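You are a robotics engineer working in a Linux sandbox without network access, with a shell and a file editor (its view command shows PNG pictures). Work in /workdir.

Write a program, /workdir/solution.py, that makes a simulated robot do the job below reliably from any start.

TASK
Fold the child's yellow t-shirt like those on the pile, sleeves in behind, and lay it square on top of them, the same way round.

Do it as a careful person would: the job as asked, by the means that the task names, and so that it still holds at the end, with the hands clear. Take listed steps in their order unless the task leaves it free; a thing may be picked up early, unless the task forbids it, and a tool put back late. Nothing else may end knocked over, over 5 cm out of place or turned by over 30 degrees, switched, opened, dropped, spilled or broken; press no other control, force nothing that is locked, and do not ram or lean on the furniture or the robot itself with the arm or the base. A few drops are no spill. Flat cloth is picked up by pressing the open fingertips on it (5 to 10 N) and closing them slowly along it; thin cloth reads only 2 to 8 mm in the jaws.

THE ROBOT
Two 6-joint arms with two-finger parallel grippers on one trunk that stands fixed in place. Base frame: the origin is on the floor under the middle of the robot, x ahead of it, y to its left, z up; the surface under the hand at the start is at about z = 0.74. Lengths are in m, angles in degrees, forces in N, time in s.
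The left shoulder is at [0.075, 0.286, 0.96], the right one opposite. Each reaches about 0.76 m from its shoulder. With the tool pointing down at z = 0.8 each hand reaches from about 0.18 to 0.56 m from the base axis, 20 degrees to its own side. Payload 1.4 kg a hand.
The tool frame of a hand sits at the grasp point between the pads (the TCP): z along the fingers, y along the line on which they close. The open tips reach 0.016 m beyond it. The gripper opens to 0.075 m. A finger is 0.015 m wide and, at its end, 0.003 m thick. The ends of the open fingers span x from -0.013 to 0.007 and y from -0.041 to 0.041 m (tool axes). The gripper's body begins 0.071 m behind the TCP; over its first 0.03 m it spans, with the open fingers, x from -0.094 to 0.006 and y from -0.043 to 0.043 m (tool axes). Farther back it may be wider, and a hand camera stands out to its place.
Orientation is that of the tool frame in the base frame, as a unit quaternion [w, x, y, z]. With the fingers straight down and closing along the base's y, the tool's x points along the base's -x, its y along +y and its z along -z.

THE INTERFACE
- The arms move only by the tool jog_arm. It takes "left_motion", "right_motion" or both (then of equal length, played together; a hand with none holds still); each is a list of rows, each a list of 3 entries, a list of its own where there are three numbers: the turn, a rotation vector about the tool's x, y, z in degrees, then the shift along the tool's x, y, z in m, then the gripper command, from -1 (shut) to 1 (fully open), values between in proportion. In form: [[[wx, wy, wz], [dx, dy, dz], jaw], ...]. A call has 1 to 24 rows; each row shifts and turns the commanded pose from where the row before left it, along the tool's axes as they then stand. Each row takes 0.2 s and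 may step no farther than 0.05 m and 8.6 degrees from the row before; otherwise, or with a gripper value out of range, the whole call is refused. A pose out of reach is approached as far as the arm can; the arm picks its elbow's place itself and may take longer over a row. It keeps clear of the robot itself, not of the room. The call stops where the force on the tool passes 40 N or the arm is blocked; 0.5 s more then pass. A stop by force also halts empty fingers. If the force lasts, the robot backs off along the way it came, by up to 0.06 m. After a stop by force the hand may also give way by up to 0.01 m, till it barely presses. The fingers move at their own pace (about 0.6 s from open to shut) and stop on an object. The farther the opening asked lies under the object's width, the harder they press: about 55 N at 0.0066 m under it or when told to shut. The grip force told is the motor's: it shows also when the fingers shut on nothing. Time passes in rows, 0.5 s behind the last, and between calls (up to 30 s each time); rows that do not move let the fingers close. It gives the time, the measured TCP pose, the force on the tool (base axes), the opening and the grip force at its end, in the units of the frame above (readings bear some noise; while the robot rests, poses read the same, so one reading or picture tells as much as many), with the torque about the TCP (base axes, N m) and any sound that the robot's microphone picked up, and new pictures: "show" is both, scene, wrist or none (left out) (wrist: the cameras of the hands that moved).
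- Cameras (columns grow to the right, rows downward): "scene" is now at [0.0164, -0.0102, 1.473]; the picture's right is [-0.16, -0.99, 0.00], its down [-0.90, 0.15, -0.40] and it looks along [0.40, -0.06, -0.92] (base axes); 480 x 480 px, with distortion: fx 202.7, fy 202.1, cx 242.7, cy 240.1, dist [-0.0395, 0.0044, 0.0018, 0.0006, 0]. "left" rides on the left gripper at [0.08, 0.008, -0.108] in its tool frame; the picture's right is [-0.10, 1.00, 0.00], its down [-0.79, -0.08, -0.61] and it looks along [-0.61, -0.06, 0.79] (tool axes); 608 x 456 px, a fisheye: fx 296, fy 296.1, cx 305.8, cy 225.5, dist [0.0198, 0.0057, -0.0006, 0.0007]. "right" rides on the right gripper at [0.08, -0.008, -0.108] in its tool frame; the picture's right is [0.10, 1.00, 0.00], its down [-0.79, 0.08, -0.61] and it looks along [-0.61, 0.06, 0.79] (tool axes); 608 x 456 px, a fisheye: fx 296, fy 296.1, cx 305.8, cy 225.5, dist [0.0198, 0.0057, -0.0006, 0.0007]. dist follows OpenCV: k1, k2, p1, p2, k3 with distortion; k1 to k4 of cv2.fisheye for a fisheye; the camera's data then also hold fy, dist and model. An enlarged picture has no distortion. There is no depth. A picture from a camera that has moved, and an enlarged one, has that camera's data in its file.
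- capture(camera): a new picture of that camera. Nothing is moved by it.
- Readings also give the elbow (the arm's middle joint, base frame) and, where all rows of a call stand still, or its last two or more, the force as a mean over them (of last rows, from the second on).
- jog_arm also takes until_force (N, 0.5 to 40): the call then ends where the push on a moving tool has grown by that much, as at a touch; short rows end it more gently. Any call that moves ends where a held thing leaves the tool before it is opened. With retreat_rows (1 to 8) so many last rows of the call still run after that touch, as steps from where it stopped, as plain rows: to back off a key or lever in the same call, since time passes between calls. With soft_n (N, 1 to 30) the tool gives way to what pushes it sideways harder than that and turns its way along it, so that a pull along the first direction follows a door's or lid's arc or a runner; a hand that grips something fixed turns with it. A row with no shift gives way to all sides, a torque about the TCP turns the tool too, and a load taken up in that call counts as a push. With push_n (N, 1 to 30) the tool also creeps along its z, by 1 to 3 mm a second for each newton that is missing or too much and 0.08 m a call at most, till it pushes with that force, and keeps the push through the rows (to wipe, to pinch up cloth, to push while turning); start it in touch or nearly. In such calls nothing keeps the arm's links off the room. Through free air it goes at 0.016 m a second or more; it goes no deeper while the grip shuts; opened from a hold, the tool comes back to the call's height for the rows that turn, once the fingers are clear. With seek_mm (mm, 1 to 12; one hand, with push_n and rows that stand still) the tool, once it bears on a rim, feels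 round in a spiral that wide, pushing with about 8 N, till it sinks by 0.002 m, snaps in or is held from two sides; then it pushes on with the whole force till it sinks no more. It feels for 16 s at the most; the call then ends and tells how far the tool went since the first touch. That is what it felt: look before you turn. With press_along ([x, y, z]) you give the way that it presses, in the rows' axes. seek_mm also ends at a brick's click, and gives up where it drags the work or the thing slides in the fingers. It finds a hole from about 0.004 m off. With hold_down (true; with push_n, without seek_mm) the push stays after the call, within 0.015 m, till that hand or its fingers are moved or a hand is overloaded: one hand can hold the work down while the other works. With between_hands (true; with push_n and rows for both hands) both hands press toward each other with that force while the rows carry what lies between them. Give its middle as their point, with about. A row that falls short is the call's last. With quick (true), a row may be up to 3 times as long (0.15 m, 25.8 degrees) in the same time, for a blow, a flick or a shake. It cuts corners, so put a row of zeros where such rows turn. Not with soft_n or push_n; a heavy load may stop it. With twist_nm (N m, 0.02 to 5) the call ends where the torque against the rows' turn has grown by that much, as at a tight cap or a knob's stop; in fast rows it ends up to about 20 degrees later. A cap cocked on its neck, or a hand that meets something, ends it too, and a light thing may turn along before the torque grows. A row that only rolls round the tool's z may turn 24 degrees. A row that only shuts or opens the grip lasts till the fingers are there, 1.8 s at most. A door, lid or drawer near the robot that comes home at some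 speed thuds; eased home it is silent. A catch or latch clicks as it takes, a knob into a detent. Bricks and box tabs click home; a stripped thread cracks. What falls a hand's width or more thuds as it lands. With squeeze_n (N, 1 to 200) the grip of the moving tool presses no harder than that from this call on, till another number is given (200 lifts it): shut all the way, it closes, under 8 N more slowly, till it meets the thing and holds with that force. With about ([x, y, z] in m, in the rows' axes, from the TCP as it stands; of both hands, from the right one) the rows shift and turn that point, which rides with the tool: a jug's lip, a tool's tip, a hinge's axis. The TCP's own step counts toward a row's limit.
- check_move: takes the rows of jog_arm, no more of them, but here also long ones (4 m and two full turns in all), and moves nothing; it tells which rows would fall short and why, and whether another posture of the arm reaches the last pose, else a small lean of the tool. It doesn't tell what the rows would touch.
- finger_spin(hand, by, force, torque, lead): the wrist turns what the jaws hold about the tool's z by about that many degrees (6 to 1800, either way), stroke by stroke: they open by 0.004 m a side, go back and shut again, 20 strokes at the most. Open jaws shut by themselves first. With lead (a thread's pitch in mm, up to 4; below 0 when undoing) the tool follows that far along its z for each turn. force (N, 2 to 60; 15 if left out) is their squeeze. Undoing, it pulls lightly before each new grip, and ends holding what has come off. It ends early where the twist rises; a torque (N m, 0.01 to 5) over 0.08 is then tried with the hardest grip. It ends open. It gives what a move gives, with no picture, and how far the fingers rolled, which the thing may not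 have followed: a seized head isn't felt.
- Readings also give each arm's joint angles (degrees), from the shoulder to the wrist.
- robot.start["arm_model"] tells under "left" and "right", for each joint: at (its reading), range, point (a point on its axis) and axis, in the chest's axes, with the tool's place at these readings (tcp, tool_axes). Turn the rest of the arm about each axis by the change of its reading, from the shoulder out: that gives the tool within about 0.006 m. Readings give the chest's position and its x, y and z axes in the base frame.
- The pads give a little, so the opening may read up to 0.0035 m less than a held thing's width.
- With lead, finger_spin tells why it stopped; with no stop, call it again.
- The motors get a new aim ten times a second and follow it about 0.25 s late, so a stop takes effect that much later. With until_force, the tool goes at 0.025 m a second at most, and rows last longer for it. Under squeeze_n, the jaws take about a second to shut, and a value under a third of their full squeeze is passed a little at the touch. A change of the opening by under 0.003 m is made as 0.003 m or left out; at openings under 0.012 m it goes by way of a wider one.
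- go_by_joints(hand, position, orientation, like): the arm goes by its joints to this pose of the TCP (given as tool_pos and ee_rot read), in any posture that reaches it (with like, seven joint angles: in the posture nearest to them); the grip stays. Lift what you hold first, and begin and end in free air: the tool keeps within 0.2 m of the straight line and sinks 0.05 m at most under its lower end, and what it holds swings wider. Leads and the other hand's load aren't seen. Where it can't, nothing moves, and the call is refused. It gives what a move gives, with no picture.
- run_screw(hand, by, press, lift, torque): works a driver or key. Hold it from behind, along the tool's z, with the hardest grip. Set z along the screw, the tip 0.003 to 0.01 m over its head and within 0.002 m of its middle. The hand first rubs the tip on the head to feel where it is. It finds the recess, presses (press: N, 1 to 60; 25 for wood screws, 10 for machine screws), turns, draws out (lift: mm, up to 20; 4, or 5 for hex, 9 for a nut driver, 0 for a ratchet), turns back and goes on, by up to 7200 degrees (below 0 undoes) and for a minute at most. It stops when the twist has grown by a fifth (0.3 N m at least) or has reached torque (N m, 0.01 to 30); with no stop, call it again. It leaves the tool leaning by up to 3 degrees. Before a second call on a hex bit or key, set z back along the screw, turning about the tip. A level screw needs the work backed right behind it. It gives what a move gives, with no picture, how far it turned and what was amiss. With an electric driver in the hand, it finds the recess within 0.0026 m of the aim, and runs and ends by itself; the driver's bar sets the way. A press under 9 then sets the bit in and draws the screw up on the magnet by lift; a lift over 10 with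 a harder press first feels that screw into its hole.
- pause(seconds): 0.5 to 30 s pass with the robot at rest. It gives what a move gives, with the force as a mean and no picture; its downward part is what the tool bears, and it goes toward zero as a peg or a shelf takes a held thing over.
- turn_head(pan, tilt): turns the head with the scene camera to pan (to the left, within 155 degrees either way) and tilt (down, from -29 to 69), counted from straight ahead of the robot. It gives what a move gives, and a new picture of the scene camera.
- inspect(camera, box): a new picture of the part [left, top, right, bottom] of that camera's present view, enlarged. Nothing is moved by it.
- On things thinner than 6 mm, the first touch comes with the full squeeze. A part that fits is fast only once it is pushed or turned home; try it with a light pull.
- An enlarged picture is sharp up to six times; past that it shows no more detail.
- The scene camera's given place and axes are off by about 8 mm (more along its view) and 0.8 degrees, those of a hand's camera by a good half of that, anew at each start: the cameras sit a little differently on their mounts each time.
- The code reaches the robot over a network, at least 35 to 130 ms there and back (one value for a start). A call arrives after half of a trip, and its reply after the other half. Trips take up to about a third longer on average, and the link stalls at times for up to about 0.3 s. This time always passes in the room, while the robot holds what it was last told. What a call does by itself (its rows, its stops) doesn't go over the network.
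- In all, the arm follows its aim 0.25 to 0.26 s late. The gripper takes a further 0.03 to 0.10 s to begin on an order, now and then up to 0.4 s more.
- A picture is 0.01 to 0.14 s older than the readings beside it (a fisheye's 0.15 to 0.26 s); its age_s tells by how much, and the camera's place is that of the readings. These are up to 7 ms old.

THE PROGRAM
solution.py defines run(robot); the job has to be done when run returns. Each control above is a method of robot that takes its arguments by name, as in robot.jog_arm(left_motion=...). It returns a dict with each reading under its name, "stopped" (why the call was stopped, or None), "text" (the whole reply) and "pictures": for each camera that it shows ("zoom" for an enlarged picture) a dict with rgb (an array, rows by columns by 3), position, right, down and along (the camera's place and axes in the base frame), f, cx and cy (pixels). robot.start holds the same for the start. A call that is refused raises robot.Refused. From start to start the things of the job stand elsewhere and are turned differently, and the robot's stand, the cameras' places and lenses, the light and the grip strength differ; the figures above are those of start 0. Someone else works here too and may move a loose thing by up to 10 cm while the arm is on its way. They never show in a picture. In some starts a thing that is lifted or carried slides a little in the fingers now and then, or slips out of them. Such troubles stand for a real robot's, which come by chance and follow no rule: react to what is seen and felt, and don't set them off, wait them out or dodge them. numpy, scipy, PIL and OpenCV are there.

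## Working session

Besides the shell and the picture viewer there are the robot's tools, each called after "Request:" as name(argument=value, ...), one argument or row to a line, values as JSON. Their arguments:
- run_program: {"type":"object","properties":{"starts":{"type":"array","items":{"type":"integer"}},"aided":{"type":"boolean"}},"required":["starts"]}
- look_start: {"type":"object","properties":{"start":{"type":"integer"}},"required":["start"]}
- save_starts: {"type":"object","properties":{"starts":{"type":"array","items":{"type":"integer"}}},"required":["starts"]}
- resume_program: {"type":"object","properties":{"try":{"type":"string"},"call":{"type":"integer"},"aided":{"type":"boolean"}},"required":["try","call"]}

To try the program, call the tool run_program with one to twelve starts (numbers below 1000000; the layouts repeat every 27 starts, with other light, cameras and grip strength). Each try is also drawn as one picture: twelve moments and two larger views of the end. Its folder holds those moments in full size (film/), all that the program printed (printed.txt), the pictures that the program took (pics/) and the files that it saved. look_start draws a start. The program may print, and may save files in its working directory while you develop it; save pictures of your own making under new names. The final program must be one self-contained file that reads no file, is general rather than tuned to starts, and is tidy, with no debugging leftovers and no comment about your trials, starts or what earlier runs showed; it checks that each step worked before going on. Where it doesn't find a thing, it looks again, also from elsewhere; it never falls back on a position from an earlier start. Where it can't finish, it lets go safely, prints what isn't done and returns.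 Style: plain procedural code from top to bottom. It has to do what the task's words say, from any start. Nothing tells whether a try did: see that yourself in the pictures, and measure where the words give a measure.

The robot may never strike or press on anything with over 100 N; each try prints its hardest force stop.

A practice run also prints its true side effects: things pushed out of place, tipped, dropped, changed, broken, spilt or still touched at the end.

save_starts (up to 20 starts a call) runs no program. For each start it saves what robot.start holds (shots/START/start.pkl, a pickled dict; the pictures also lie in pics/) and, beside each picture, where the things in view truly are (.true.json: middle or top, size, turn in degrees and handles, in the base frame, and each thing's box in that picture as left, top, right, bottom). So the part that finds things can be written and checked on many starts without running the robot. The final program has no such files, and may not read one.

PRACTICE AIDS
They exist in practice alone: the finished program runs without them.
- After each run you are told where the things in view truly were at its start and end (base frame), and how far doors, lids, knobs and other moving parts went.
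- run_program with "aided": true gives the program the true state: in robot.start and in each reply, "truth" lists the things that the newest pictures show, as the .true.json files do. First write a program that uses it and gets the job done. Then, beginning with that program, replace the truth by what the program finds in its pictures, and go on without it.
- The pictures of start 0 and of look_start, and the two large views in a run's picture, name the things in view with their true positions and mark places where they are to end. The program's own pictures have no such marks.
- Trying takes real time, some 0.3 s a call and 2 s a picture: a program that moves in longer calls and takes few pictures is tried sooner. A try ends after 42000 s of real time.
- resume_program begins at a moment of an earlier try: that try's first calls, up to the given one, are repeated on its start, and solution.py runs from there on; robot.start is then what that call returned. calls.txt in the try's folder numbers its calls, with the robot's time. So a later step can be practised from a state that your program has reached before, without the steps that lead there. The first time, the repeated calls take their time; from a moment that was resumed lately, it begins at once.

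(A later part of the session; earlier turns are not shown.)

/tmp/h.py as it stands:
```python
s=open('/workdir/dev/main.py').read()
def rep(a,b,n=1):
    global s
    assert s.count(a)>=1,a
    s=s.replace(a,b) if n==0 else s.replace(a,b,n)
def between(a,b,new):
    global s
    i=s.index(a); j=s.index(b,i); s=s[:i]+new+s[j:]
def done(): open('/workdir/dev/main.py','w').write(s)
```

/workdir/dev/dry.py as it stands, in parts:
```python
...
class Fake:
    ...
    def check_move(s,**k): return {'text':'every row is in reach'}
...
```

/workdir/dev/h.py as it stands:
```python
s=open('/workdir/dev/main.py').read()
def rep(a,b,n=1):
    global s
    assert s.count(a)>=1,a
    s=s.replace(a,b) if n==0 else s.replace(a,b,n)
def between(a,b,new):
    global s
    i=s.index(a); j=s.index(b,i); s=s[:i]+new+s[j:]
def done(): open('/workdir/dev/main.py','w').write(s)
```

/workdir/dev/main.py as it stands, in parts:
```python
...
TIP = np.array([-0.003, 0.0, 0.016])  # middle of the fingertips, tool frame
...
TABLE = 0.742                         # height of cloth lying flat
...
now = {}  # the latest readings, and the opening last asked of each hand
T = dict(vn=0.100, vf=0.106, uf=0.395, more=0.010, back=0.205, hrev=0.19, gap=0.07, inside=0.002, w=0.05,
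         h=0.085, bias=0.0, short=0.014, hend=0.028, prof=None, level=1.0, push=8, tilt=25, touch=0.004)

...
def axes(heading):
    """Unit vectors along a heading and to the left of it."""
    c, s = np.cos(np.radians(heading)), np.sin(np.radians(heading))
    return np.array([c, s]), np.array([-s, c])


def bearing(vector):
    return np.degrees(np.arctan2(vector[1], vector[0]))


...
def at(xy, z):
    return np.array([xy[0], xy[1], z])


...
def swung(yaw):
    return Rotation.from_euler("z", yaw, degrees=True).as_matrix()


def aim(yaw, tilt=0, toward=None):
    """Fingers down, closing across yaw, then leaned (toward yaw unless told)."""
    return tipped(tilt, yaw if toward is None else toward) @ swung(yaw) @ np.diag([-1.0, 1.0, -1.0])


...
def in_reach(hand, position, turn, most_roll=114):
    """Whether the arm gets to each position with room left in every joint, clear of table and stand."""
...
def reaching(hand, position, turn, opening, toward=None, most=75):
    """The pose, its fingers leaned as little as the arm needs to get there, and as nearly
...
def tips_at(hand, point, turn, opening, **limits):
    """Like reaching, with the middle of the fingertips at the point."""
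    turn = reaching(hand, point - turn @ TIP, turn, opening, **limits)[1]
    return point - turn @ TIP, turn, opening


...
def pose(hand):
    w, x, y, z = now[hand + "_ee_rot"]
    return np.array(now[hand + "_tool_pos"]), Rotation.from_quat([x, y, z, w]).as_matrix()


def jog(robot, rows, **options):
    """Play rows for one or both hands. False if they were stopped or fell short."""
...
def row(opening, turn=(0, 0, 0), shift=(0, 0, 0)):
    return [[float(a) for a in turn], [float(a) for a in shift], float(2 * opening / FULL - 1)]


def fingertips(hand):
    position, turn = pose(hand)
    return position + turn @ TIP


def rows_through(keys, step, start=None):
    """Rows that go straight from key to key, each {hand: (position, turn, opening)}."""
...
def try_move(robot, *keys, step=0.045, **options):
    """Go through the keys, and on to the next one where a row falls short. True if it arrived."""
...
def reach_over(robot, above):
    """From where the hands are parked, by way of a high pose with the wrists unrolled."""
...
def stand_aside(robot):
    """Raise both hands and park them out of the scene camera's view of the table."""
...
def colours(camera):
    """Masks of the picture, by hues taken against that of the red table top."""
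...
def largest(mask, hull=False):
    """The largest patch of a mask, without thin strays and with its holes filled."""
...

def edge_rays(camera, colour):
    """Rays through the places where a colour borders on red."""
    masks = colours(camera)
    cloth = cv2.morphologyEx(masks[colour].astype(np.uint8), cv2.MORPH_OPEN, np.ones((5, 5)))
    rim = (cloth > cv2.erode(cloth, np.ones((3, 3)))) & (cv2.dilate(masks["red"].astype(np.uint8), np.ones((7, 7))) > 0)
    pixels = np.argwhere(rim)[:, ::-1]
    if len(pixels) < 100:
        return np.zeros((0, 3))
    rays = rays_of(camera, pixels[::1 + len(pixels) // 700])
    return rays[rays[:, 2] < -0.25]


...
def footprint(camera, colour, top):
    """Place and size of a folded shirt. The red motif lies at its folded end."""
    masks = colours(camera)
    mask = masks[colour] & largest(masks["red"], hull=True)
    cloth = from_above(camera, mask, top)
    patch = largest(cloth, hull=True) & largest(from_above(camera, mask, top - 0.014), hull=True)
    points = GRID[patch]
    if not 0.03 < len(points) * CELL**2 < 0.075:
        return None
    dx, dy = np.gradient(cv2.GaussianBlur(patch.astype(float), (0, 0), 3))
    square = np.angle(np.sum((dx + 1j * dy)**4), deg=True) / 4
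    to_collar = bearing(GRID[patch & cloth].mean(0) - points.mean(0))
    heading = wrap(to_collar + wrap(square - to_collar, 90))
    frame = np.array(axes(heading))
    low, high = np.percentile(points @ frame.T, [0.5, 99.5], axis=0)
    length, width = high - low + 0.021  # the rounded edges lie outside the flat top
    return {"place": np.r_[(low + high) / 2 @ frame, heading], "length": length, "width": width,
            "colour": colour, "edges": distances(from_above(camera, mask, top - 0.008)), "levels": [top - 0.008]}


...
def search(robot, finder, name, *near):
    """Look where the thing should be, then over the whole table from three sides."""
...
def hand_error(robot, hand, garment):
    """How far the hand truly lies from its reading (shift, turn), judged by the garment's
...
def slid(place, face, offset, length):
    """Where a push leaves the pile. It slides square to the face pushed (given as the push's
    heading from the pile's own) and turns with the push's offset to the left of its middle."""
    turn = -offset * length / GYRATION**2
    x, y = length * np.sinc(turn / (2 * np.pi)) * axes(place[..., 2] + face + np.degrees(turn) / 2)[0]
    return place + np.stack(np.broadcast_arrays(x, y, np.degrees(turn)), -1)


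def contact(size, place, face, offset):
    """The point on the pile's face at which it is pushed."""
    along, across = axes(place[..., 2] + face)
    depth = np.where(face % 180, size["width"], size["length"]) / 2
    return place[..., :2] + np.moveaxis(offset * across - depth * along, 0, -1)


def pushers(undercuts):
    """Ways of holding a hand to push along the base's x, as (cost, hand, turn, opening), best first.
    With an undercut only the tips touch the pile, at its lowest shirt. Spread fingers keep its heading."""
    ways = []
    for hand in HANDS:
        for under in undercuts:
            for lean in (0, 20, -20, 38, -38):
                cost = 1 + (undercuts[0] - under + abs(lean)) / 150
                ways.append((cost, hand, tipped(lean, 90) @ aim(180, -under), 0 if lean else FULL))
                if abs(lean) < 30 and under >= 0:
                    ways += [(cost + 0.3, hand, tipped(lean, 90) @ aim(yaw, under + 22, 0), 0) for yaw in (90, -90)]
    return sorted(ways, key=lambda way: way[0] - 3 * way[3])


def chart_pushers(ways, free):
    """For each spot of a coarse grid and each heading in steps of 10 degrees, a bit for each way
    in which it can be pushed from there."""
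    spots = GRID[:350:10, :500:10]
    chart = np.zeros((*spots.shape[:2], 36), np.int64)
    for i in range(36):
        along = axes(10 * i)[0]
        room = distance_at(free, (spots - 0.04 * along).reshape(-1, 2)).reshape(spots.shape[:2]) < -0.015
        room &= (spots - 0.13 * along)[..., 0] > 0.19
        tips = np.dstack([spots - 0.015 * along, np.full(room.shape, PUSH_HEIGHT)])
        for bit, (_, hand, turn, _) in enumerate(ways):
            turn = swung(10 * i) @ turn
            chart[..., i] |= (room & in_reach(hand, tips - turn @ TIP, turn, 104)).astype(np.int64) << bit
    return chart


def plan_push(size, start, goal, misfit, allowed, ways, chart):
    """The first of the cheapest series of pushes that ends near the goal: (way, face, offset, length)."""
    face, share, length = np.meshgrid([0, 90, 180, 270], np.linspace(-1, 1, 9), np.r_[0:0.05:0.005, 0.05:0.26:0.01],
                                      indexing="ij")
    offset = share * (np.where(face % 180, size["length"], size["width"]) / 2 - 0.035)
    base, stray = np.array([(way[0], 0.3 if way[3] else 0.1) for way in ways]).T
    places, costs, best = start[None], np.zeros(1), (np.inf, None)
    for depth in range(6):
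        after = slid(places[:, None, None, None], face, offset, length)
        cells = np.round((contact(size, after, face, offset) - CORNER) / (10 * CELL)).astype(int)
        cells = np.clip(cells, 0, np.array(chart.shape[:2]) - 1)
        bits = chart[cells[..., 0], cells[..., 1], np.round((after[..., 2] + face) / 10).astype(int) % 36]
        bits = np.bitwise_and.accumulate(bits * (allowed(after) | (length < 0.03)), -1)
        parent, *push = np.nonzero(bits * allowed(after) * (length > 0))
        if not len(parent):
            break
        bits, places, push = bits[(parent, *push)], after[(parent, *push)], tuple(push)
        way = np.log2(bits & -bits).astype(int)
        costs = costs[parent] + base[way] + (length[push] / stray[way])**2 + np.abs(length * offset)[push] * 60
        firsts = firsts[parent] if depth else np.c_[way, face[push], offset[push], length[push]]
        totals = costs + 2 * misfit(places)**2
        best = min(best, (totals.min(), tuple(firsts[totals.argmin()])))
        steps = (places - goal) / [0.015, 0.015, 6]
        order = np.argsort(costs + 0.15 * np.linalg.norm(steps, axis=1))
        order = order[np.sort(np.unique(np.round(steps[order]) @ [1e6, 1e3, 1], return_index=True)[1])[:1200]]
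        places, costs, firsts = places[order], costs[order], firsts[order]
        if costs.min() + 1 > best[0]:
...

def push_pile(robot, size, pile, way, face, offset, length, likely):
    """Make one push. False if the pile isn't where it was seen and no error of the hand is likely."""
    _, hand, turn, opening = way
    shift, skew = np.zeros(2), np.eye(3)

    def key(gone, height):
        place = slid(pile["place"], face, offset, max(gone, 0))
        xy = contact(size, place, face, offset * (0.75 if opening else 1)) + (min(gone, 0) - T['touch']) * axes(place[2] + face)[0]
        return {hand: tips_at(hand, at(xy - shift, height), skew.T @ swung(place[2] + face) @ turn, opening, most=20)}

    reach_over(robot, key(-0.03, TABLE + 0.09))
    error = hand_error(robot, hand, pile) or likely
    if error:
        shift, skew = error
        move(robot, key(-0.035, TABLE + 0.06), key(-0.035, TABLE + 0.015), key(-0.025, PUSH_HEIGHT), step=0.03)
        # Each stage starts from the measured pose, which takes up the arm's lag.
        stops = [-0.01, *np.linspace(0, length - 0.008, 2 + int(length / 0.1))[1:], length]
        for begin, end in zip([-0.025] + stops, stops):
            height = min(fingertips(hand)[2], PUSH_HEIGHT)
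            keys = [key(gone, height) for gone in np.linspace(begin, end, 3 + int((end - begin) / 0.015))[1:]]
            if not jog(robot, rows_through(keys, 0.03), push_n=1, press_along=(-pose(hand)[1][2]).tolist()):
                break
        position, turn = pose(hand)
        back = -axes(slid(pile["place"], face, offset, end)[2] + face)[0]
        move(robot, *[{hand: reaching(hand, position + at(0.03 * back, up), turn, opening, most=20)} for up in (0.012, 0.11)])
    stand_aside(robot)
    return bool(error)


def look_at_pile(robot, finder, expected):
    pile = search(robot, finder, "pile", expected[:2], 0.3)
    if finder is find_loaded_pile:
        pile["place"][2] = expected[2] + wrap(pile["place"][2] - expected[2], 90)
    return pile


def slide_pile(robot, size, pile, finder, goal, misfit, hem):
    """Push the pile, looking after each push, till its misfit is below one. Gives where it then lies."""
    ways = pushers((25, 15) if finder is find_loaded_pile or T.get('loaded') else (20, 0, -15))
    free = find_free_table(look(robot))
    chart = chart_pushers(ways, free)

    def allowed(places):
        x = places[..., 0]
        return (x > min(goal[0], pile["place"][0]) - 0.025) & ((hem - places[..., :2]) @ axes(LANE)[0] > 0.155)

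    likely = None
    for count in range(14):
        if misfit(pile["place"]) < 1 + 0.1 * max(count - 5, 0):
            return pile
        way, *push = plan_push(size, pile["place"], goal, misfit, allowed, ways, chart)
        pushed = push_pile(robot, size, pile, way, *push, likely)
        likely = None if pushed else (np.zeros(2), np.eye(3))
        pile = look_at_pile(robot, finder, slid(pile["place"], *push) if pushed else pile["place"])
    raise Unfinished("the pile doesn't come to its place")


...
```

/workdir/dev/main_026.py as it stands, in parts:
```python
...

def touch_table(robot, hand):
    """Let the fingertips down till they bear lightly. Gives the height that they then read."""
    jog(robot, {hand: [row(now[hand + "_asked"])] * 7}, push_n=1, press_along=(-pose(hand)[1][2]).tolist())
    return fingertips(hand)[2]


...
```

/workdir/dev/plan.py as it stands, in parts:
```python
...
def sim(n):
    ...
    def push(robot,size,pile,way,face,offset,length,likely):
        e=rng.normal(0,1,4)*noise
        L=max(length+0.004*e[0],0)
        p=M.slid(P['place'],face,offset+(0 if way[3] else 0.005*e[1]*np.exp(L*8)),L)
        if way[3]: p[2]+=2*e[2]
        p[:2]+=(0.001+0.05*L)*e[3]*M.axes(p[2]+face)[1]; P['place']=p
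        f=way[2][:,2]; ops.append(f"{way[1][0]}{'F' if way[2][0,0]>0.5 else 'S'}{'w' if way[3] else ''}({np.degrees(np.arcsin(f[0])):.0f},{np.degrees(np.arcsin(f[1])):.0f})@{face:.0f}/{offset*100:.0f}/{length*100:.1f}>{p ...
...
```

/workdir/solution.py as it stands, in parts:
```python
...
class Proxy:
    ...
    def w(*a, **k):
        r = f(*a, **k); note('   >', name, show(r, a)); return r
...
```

View /tmp/a.png

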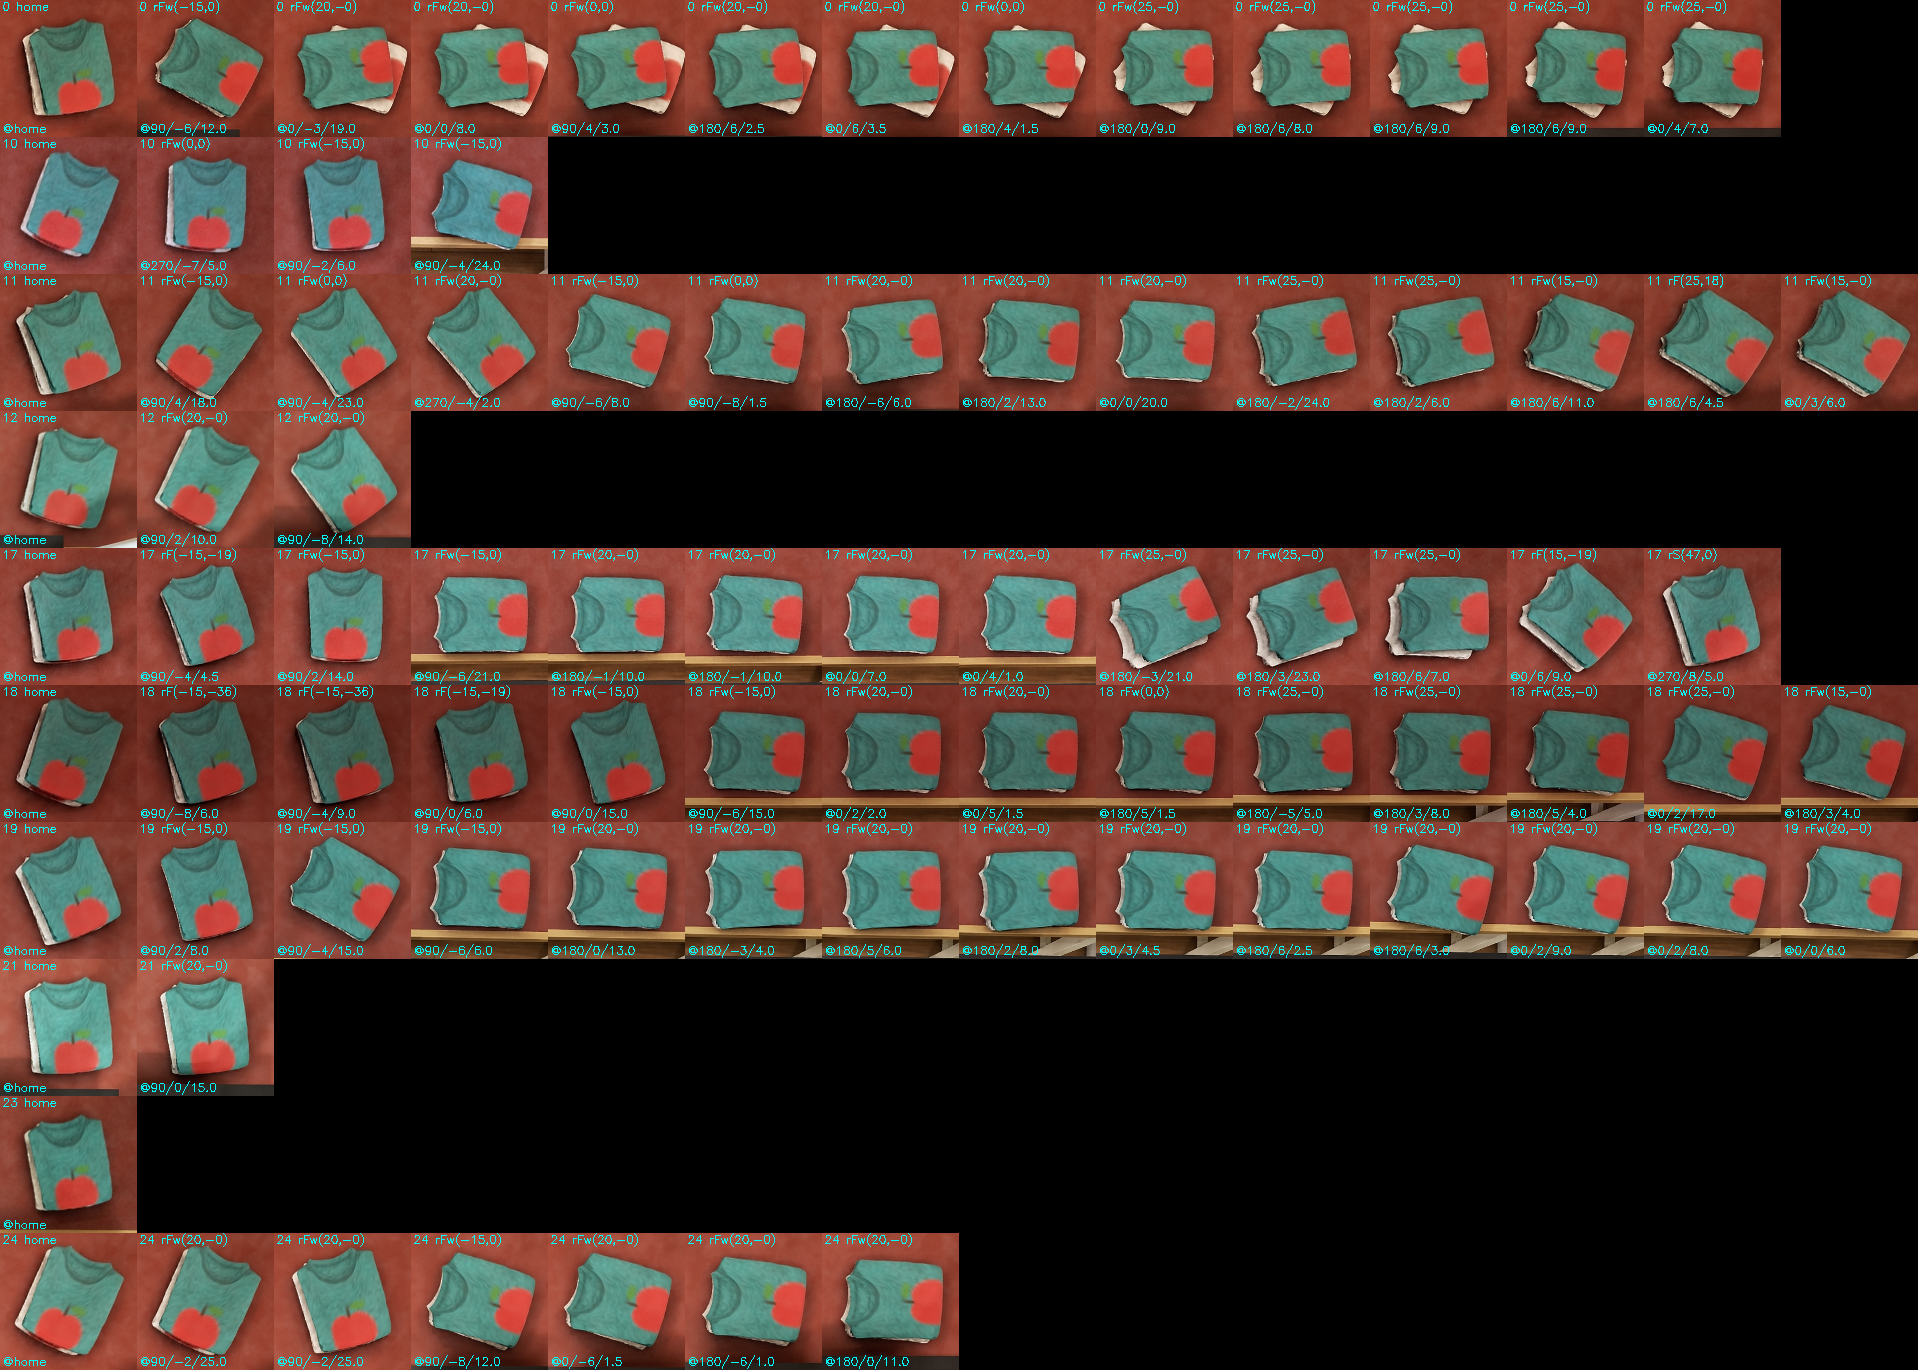

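```bash
cd /workdir; grep -h -B2 "TEXT" runs/027_start{11,18,17,19,24,12}/log.txt | grep -v '^--' | paste - - - | awk '{print}' | sed 's/right hand out of reach, approached as far as the arm can//; s/jog_arm //; s/real=[0-9]*//; s/rot=.*TEXT//' | cut -c1-230 | awk 'NR<=200' | awk '!(/push_pile<slide/ && prev ~ /meet the robot/ && /meet the robot/){print} {prev=$0}' | head -20; sed -n 1,200p dev/lib0.py | grep -n -A16 "^def check"
```

```text
#4 reach_over<take t=10.0 	     l p=[ 0.365 -0.031  0.967] e=[-12. 215. 135.]  left hand out of reach, approached as far as the arm can: row 17 (row 17: joint 4 at its end (1 is at the shoulder); short by 0.011 m and 2.0 degrees)
     l p=[0.15  0.599 1.   ] e=[ 0. -1. -0.]  : row 5 (row 5: joint 4 at its end (1 is at the shoulder); short by 0.007 m and 5.0 degrees)
#4 reach_over<take t=9.3 	     l p=[ 0.413 -0.013  0.963] e=[-37. 198. 132.]  left hand out of reach, approached as far as the arm can: row 16 (row 16: joint 4 at its end (1 is at the shoulder); short by 0.006 m and 1.0 degrees)
     l p=[ 0.492 -0.07   0.887] e=[ 299. -587. -106.]  left hand out of reach, approached as far as the arm can: row 3 (row 3: the arm can't take that pose from this posture; short by 0.011 m and 8.0 degrees)
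     l p=[ 0.477 -0.022  0.893] e=[ 328. -622. -107.]  left hand out of reach, approached as far as the arm can: row 4 (row 4: the arm can't take that pose from this posture; short by 0.012 m and 8.0 degrees)
#227 push_pile<slide_pile<return_pile t=396.5 	     r p=[0.261 0.    0.852] e=[-11. -13.  88.]  : row 1 (row 1: the arm would meet the robot's body; short by 0.017 m and 1.0 degrees)
#4 reach_over<take t=9.8 	     l p=[ 0.403 -0.002  0.966] e=[-38. 196. 133.]  left hand out of reach, approached as far as the arm can: row 16 (row 16: joint 4 at its end (1 is at the shoulder); short by 0.005 m and 1.0 degrees)
     l p=[0.15  0.599 0.999] e=[ 0. -1. -1.]  : row 3 (row 3: joint 4 at its end (1 is at the shoulder); short by 0.011 m and 8.0 degrees)
#215 push_pile<slide_pile<return_pile t=384.8 	     r p=[ 0.269 -0.101  0.852] e=[-1.  3. 88.]  : row 1 (row 1: the arm would meet the robot's body; short by 0.015 m and 1.0 degrees)
102:def check(robot,*keys):
103-    sync(); a={}
104-    for h in keys[0]:
105-        p0,R0=S[h]; rows=[]
106-        for k in keys:
107-            p,R=np.array(k[h][0],float),k[h][1]
108-            rows.append([Rot.from_matrix(R0.T@R).as_rotvec(degrees=True).tolist(),(R0.T@(p-p0)).tolist(),1.0]); p0,R0=p,R
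109-        a[h+'_motion']=rows
110-    return robot.check_move(**a)
111-def ik(h,p,R):
112-    s=1 if h=='left' else -1
113-    W=np.asarray(p)+R@np.array([-0.044,0,-0.1663])-np.array([0.06,0.3*s,0.96])
114-    hd=np.arctan2(W[1],W[0]); er=np.array([np.cos(hd),np.sin(hd),0]); et=np.array([-er[1],er[0],0])
115-    z=R[:,2]; side=np.arcsin(np.clip(z@et,-1,1)); t=np.arctan2(z@er,-z[2])
116-    r=W@er-0.02-0.074*np.sin(t); zz=W[2]+0.074*np.cos(t)
117-    d=np.hypot(r,zz); a,b=0.264,0.25224
118-    c=np.clip((a*a+d*d-b*b)/(2*a*d),-1,1); e=np.clip((a*a+b*b-d*d)/(2*a*b),-1,1)
--
154:def checked(robot,*keys,**kw):
155-    ks=[{h:(k[h][0],k[h][1]) for h in HANDS if h in k} for k in keys]
156-    t=check(robot,*ks)['text']
157-    if 'short' in t: note('CHECK',t[:400])
158-    return move(robot,*keys,**kw)
159-def look(robot):
160-    return robot.inspect(camera='scene',box=[140,130,380,370])['pictures']['zoom']
161-def still(hs,n=1): return [{h:(None,) for h in hs}]*n
162-def pinch(robot,w=0.05,z=0.743,push=8,nclose=3,show=None,hover=0.04,**g):
163-    def at(h,dz):
164-        xy,R=g[h]; t=R@np.array([-0.003,0,0.016])
165-        return ([xy[0]-t[0],xy[1]-t[1],z+tipz(R,w)+dz],R,jaw(w))
166-    checked(robot,{h:at(h,hover) for h in g},step=0.048)
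167-    move(robot,{h:at(h,0.006) for h in g}); log('above')
168-    sync()
169-    js=[jaw(w)]*4+list(np.linspace(jaw(w),-1,nclose+1)[1:])
170-    kw={'show':show} if show else {}
```

```bash
cd /workdir; cat > dev/x2.py <<'E'

import re, pickle
def run(robot):
    now.update(robot.start); out = []
    ways = [w for w in pushers((25, 0, -15)) if w[1] == 'right']
    for wi, (_, hand, turn, opening) in enumerate(ways):
        for psi in range(0, 360, 30):
            R = swung(psi) @ turn
            y = next((y for y in (-0.25, -0.1, -0.4, 0.0) if all(in_reach(hand, np.array([x, y, 0.75]) - R @ TIP, R) for x in (0.34, 0.30))), None)
            if y is None: continue
            for z in (0.75, 0.80):
                p0, R0 = pose(hand); rows = []
                keys = [(np.array([0.4, y, 0.9]), aim(bearing([0.34, y + 0.3])))] + [(np.array([x, y, z]) - R @ TIP, R) for x in np.arange(0.36, 0.165, -0.01)]
                for p, Q in keys:
                    rows.append(row(opening, Rotation.from_matrix(R0.T @ Q).as_rotvec(degrees=True), R0.T @ (p - p0))); p0, R0 = p, Q
                t = robot.check_move(right_motion=rows)['text']
                m = re.search(r"row (\d+): ([^;]*)", t)
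                out.append((wi, psi, y, z, R, opening, m and round(0.36 - 0.01 * (int(m.group(1)) - 2), 3), m and m.group(2)))
    pickle.dump(out, open('probe.pkl', 'wb')); print(len(out), t[:300])
E
cat dev/main.py dev/x2.py > solution.py
```

```text
(no output)
```

Request:
run_program(
  starts=[0],
  aided=true,
)

```text
start 0: the program ran to its end; ended at 26 s after 370 calls; force stops 0; side effects: none; picture: runs/028_start0/film.png
truly, at the start (base frame, m): yellow t-shirt middle [0.4, -0.06, 0.742], its own corners (two of the hem, then the upper outer ends) [[0.169, 0.107, 0.742], [0.168, -0.226, 0.742], [0.514, -0.313, 0.743], [0.515, 0.192, 0.743]], the middle of its top edge [0.603, -0.06, 0.742], 100% lying open
truly, at the end (base frame, m): yellow t-shirt middle [0.4, -0.06, 0.742], its own corners (two of the hem, then the upper outer ends) [[0.169, 0.107, 0.742], [0.168, -0.226, 0.742], [0.514, -0.313, 0.743], [0.515, 0.192, 0.743]], the middle of its top edge [0.603, -0.06, 0.742], 100% lying open
370 right hand would fall short: row 13, 14, 15, 16, 17, 18, 19, 20, 21 (row 13: the arm would meet the robot's body; short by 0.01 m and 0.0 degrees; no clear posture reaches the last pose from here)
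```

```bash
cd /workdir; cat > /tmp/t.py <<'E'
import sys,pickle,collections; sys.path.insert(0,'/workdir/dev')
import numpy as np, main as M
o=pickle.load(open('runs/028_start0/probe.pkl','rb'))
print(collections.Counter((a[7] or '')[:30] for a in o))
D=[a for a in o if a[7] and 'body' in a[7] and a[6]<0.365]
print(len(D),sorted(collections.Counter(a[6] for a in D).items()))
ways=[w for w in M.pushers((25,0,-15)) if w[1]=='right']
for wi,w in enumerate(ways):
    if w[3] or wi in (3,4,5,6,7,8):
        f=w[2][:,2]; print(wi,'F' if w[2][0,0]>0.5 else 'S',np.degrees(np.arcsin(f[:2])).round(),[(a[1],int(a[3]*100),int(a[6]*100)) for a in D if a[0]==wi])
# fit: spheres in tool frame against the plate x<0.175,z<0.845
from scipy.optimize import least_squares
def clear(P,x,a):
    R=a[4]; p=np.array([x,a[2],a[3]])-R@M.TIP; q=p+P[:,:3]@R.T
    return (np.hypot(np.maximum(q[:,0]-0.175,0),np.maximum(q[:,2]-0.845,0))-P[:,3]).min()
def mk(v): return np.array([[0.08,0,-0.108,0.03],[v[0],v[1],v[2],v[3]],[v[0],-v[1],v[2],v[3]],[v[4],v[5],v[6],v[7]],[v[4],-v[5],v[6],v[7]]])
xs=np.arange(0.36,0.15,-0.0025)
def lim(P,a):
    R=a[4]; q=np.array([0,a[2],a[3]])-R@M.TIP+P[:,:3]@R.T; dz=np.maximum(q[:,2]-0.845,0)
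    return np.max(0.175-q[:,0]+np.sqrt(np.maximum(P[:,3]**2-dz**2,1e-9))-5*np.maximum(dz-P[:,3],0))
r=least_squares(lambda v:[lim(mk(v),a)-a[6]-0.005 for a in D],[-0.0,0.07,-0.09,0.03,-0.07,0.07,-0.09,0.03],loss='soft_l1',f_scale=0.005)
print(r.x.round(3),np.percentile(r.fun,[0,2,10,50,90,98,100]).round(3))
E
python3 /tmp/t.py
```

```text
Counter({"the arm would meet the robot's": 311, 'the arm would meet the other a': 45, 'joint 4 at its end (1 is at th': 9, '': 5})
311 [(0.17, 17), (0.18, 40), (0.19, 55), (0.2, 30), (0.21, 29), (0.22, 24), (0.23, 13), (0.24, 27), (0.25, 26), (0.26, 15), (0.27, 18), (0.28, 15), (0.29, 1), (0.31, 1)]
0 F [25. -0.] [(30, 75, 28), (30, 80, 28), (60, 75, 26), (60, 80, 27), (90, 75, 22), (90, 80, 22), (120, 75, 20), (120, 80, 20), (150, 75, 17), (150, 80, 18), (180, 80, 17), (210, 75, 17), (210, 80, 18), (240, 75, 20), (240, 80, 20), (270, 75, 22), (270, 80, 22), (300, 75, 27), (300, 80, 27)]
1 F [0. 0.] [(60, 75, 25), (60, 80, 24), (90, 75, 22), (90, 80, 21), (120, 75, 21), (120, 80, 21), (150, 75, 20), (150, 80, 19), (180, 75, 20), (180, 80, 21), (210, 75, 20), (210, 80, 20), (240, 75, 22), (240, 80, 21), (270, 75, 22), (270, 80, 21), (300, 75, 26), (300, 80, 24), (330, 75, 27), (330, 80, 24)]
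2 F [-15.   0.] [(60, 75, 24), (60, 80, 22), (90, 75, 22), (90, 80, 22), (120, 75, 24), (120, 80, 22), (240, 75, 23), (240, 80, 22), (270, 75, 22), (270, 80, 22), (300, 75, 24), (300, 80, 22)]
3 F [25. 18.] [(30, 75, 28), (30, 80, 28), (60, 75, 25), (60, 80, 25), (90, 75, 21), (90, 80, 21), (120, 75, 18), (120, 80, 19), (150, 75, 17), (150, 80, 18), (180, 80, 17), (210, 75, 18), (210, 80, 18), (240, 75, 22), (240, 80, 22), (270, 75, 24), (270, 80, 24)]
4 F [ 25. -18.] [(60, 75, 25), (60, 80, 26), (90, 75, 24), (90, 80, 24), (120, 75, 22), (120, 80, 22), (150, 75, 18), (150, 80, 19), (180, 80, 17), (210, 75, 17), (210, 80, 18), (240, 75, 18), (240, 80, 19), (270, 75, 21), (270, 80, 21), (300, 75, 25), (300, 80, 25)]
5 F [25. 34.] []
6 F [ 25. -34.] []
7 S [47.  0.] [(120, 75, 21), (150, 75, 19), (210, 75, 17), (240, 75, 20), (240, 80, 18), (270, 75, 26), (270, 80, 17)]
8 S [47.  0.] [(90, 75, 26), (90, 80, 19), (120, 75, 20), (120, 80, 18), (150, 75, 17), (210, 75, 19), (240, 75, 23)]
[-0.035  0.    -0.058  0.06  -0.036  0.038 -0.027 -0.021] [-0.028 -0.017 -0.01   0.004  0.025  0.058  0.095]
```

```bash
cd /workdir; cat > /tmp/ed.py <<'E'
exec(open('/workdir/dev/h.py').read())
between('def edge_rays','    pixels = np.argwhere(rim)','''def edge_rays(camera, colour):
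    """Rays through the edges of a colour. On the shirt, which fingers may hide, only those next to red."""
    masks = colours(camera)
    cloth = cv2.morphologyEx(masks[colour].astype(np.uint8), cv2.MORPH_OPEN, np.ones((5, 5)))
    rim = cloth > cv2.erode(cloth, np.ones((3, 3)))
    if colour == "yellow":
        rim &= cv2.dilate(masks["red"].astype(np.uint8), np.ones((7, 7))) > 0
''')
rep('''    mask = masks[colour] & largest(masks["red"], hull=True)
''','''    labels = cv2.connectedComponents(masks[colour].astype(np.uint8))[1]
    mask = labels == 1 + np.bincount(labels[largest(masks["red"], hull=True)], minlength=2)[1:].argmax()
''')
between('def touch_table' if 'def touch_table' in s else '@@@','@@@','') if 0 else None
rep("room &= (spots - 0.13 * along)[..., 0] > 0.19","room &= (spots - 0.10 * along)[..., 0] > 0.255")
rep("cost = 1 + (undercuts[0] - under + abs(lean)) / 150","cost = 1 + 0.1 * undercuts.index(under) + abs(lean) / 150")
rep("(25, 15) if finder is find_loaded_pile or T.get('loaded') else (20, 0, -15)","(20, 10) if finder is find_loaded_pile or T.get('loaded') else (5, -15, 20)")
rep("/ 2 - 0.035)","/ 2 - 0.042)")
rep("np.abs(length * offset)[push] * 60","(np.abs(length * offset) * np.where(face % 180, 50, 120))[push]")
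rep('''        bits, places, push = bits[(parent''','''        if not depth:  # later pushes begin where earlier ones happen to end, so they need a margin
            chart = np.bitwise_and.reduce([np.roll(chart, by, axis) for by in (-1, 1) for axis in (0, 1, 2)])
        bits, places, push = bits[(parent''')
between('def push_pile(','def look_at_pile','''def push_pile(robot, size, pile, way, face, offset, length, likely):
    """Make one push. False if the pile isn't where it was seen and no error of the hand is likely."""
    _, hand, turn, opening = way
    shift, skew = np.zeros(2), np.eye(3)
    aside, bulge = offset * (0.75 if opening else 1), 1 if face % 180 else 4  # the faces curve, the ends most

    def key(gone, height):
        place = slid(pile["place"], face, offset, max(gone, 0))
        ahead = min(gone, 0) - (0.013 if opening else 0.003) + bulge * aside**2 / 2
        xy = contact(size, place, face, aside) + ahead * axes(place[2] + face)[0] - shift
        yaw = place[2] + face - np.degrees(bulge * aside) - bearing(skew[:, 0])
        return {hand: tips_at(hand, at(xy, height), swung(yaw) @ turn, opening, most=20)}

    reach_over(robot, key(-0.015, TABLE + 0.11))
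    error = hand_error(robot, hand, pile) or likely
    if error:
        shift, skew = error
        # The tips feel for the table, then ride just above it, below the pile's second shirt.
        down = key(-0.028, TABLE - 0.004)
        if try_move(robot, key(-0.03, TABLE + 0.07), key(-0.03, TABLE + 0.02), down, step=0.03):
            height = min(fingertips(hand)[2], TABLE + 0.012) + T['hover']
            jog(robot, rows_through([key(-0.028, height), key(-0.012, height)], 0.03, down))
            # Each stage starts from the measured pose, which takes up the arm's lag.
            stops = [-0.012, *np.linspace(-0.012, length - 0.008, 2 + int(length / 0.08))[1:], length]
            for begin, end in zip(stops, stops[1:]):
                keys = [key(gone, height) for gone in np.linspace(begin, end, 3 + int((end - begin) / 0.018))[1:]]
                if not jog(robot, rows_through(keys, 0.03)):
                    break
        position, turn = pose(hand)
        back = -0.025 * axes(slid(pile["place"], face, offset, length)[2] + face)[0]
        back[0] = max(back[0], 0.29 - position[0])
        try_move(robot, *[{hand: reaching(hand, position + at(back, up), turn, opening, most=20)} for up in (0.012, 0.11)])
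    stand_aside(robot)
    return bool(error)


''')
rep("touch=0.004","hover=0.005")
done()
p=open('/workdir/dev/plan.py').read()
p=p.replace("L=max(length+0.004*e[0],0)","L=max(length+0.005*e[0],0); end=face%180==0").replace("p[2]+=2*e[2]","p[2]+=(4 if end else 2.5)*e[2]").replace("(0.001+0.05*L)","(0.002+(0.08 if end else 0.04)*L)")
open('/workdir/dev/plan.py','w').write(p)
E
python3 /tmp/ed.py; grep -n "def touch_table" dev/main.py; timeout 280 python3 dev/plan.py 1 -v 0 3 8 10 12 17 18 19 21 23 | cut -c1-330
```

```text
0 [ 0.41 -0.52 10.  ] 5 7 7s rFw(-15,0)@90/-7/12.0>33,-44,77 rFw(5,-0)@0/-1/10.0>32,-33,88 rFw(5,-0)@0/1/14.0>36,-20,67 rFw(5,-0)@0/-3/5.0>38,-14,85 rFw(5,-0)@90/-2/2.5>36,-14,88 
      | rFw(20,-0)@180/-3/8.0>37,-22,112 rFw(20,-0)@180/1/13.0>40,-35,106 rFw(20,-0)@180/5/11.0>39,-46,59 rFw(20,-0)@0/1/4.0>41,-42,51 rFw(10,-0)@180/4/3.5>38,-44,44 rFw(20,-0)@180/0/2.0>37,-45,47 rS(42,0)@270/7/8.0>40,-52,2
3 [ 0.35 -0.46  3.  ] 9 6 7s rFw(5,-0)@90/4/13.0>38,-34,-31 rFw(5,-0)@90/-7/19.0>33,-17,73 rFw(5,-0)@0/-1/4.5>34,-12,75 rFw(5,-0)@180/0/1.0>33,-13,83 rFw(5,-0)@180/-1/12.0>32,-25,94 rFw(5,-0)@180/0/11.0>34,-36,88 rFw(5,-0)@0/0/15.0>33,-21,93 rFw(5,-0)@180/3/7.0>33,-28,81 rFw(5,-0)@0/0/15.0>34,-13,79 
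      | rFw(20,-0)@0/-5/6.0>32,-7,107 rFw(20,-0)@180/0/17.0>39,-22,109 rFw(10,-0)@180/5/15.0>37,-35,45 rFw(20,-0)@90/7/8.0>33,-28,1 rFw(20,-0)@270/-2/10.0>35,-38,18 rFw(20,-0)@270/4/8.0>36,-46,-1
8 [ 0.35 -0.42 11.  ] 7 4 6s rFw(5,-0)@90/4/13.0>37,-29,-22 rFw(5,-0)@90/-7/6.0>38,-24,7 rFw(5,-0)@270/-4/9.0>40,-33,35 rFw(5,-0)@90/-7/6.0>36,-29,66 rFw(5,-0)@0/-4/7.0>38,-22,87 rFw(5,-0)@0/-1/5.0>39,-17,88 rFw(-15,0)@90/0/2.0>37,-17,89 
      | rFw(20,-0)@180/-3/10.0>39,-26,106 rFw(20,-0)@180/5/13.0>36,-38,52 rFw(10,-0)@90/7/6.0>33,-33,17 rFw(20,-0)@270/0/10.0>36,-41,15
10 [  0.55  -0.33 -21.  ] 5 6 8s rF(-15,-19)@90/-7/11.0>54,-22,37 rF(-15,-19)@90/-4/10.0>47,-15,64 rFw(-15,0)@90/-4/5.0>41,-13,77 rFw(-15,0)@90/-2/4.0>37,-13,79 rFw(5,-0)@0/-5/1.0>37,-12,84 
      | rFw(10,-0)@180/-3/11.0>39,-23,101 rFw(20,-0)@180/3/11.0>40,-34,85 rFw(20,-0)@0/3/13.0>44,-21,53 rFw(20,-0)@270/4/17.0>53,-36,5 rS(42,0)@0/5/2.5>56,-35,-6 rFw(20,-0)@90/7/2.5>56,-32,-17
12 [  0.32  -0.52 -14.  ] 5 9 9s rFw(5,-0)@90/2/6.0>34,-46,-21 rFw(5,-0)@90/0/12.0>38,-36,-19 rFw(5,-0)@90/-7/17.0>32,-22,67 rFw(5,-0)@0/-3/7.0>34,-17,76 rFw(5,-0)@90/-5/1.0>33,-17,82 
      | rFw(20,-0)@0/-5/4.5>32,-13,99 rFw(20,-0)@180/-1/11.0>36,-23,110 rFw(20,-0)@180/5/16.0>32,-38,56 rFw(20,-0)@0/-5/5.0>34,-34,75 rFw(20,-0)@0/1/13.0>36,-22,68 rFw(20,-0)@90/7/7.0>31,-17,28 rFw(20,-0)@270/4/13.0>36,-30,-7 rFw(20,-0)@270/0/13.0>33,-43,-7 rFw(20,-0)@270/2/8.0>32,-50,-22
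17 [ 0.53 -0.51  8.  ] 5 5 8s rF(-15,-19)@90/-2/12.0>49,-40,37 rFw(-15,0)@90/0/14.0>40,-28,32 rFw(5,-0)@90/-7/7.0>35,-24,68 rFw(5,-0)@0/-3/10.0>37,-15,83 rFw(-15,0)@90/-7/0.5>36,-15,85 
      | rFw(20,-0)@180/-5/7.0>37,-22,108 rFw(20,-0)@180/0/17.0>45,-38,106 rFw(20,-0)@180/4/13.0>46,-50,75 rFw(10,-0)@0/5/7.0>49,-44,43 rS(42,0)@270/5/8.0>52,-50,9
18 [  0.53  -0.52 -20.  ] 3 6 9s rF(-15,-36)@90/-7/13.0>49,-41,54 rFw(-15,0)@90/-2/14.0>37,-34,70 rFw(5,-0)@0/-1/20.0>39,-14,93 
      | rFw(20,-0)@180/-1/10.0>40,-24,97 rFw(20,-0)@180/0/17.0>42,-41,97 rFw(20,-0)@0/5/13.0>45,-28,44 rFw(20,-0)@270/5/9.0>48,-35,16 rFw(20,-0)@270/2/16.0>51,-51,-7 rS(42,0)@0/5/2.5>54,-52,-19
19 [ 0.54 -0.35 25.  ] 6 5 7s rFw(-15,0)@90/0/10.0>50,-26,27 rFw(-15,0)@90/-4/17.0>37,-15,70 rFw(5,-0)@180/0/2.0>36,-16,79 rFw(5,-0)@90/-2/1.0>35,-16,75 rFw(5,-0)@90/-7/0.5>35,-16,74 rFw(5,-0)@90/-7/0.5>35,-16,76 
      | rFw(20,-0)@0/-5/8.0>35,-8,114 rFw(20,-0)@180/0/22.0>42,-28,116 rFw(20,-0)@180/5/11.0>43,-40,73 rFw(20,-0)@0/1/11.0>48,-30,67 rS(42,0)@270/7/8.0>53,-35,27
21 [ 0.33 -0.38  7.  ] 7 2 5s rFw(5,-0)@90/2/15.0>34,-23,-8 rFw(5,-0)@90/-7/5.0>34,-18,15 rFw(5,-0)@270/-2/11.0>38,-28,28 rFw(5,-0)@270/-2/4.5>41,-32,35 rFw(-15,0)@90/-7/7.0>35,-28,78 rFw(5,-0)@0/1/7.0>38,-22,74 rFw(5,-0)@0/-5/4.5>39,-16,92 
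      | rFw(10,-0)@180/5/16.0>31,-31,30 rFw(20,-0)@270/5/7.0>32,-37,6
23 [ 0.37 -0.26 10.  ] 0 14 11s rFw(5,-0)@90/-2/5.0>35,-22,16 rFw(5,-0)@270/-2/13.0>39,-33,32 rFw(5,-0)@270/-4/0.5>40,-34,31 rFw(5,-0)@90/-7/2.5>39,-32,44 rFw(5,-0)@90/4/8.0>35,-25,21 rFw(5,-0)@270/-2/7.0>38,-31,33 rFw(5,-0)@90/2/4.0>36,-29,26 rFw(5,-0)@90/5/9.0>33,-20,-6 rFw(5,-0)@90/-4/8.0>32,-13,15 rFw(5,-0)@270/-2/7.0>34,-19
[5.2 6.4] [ 9 14]
```

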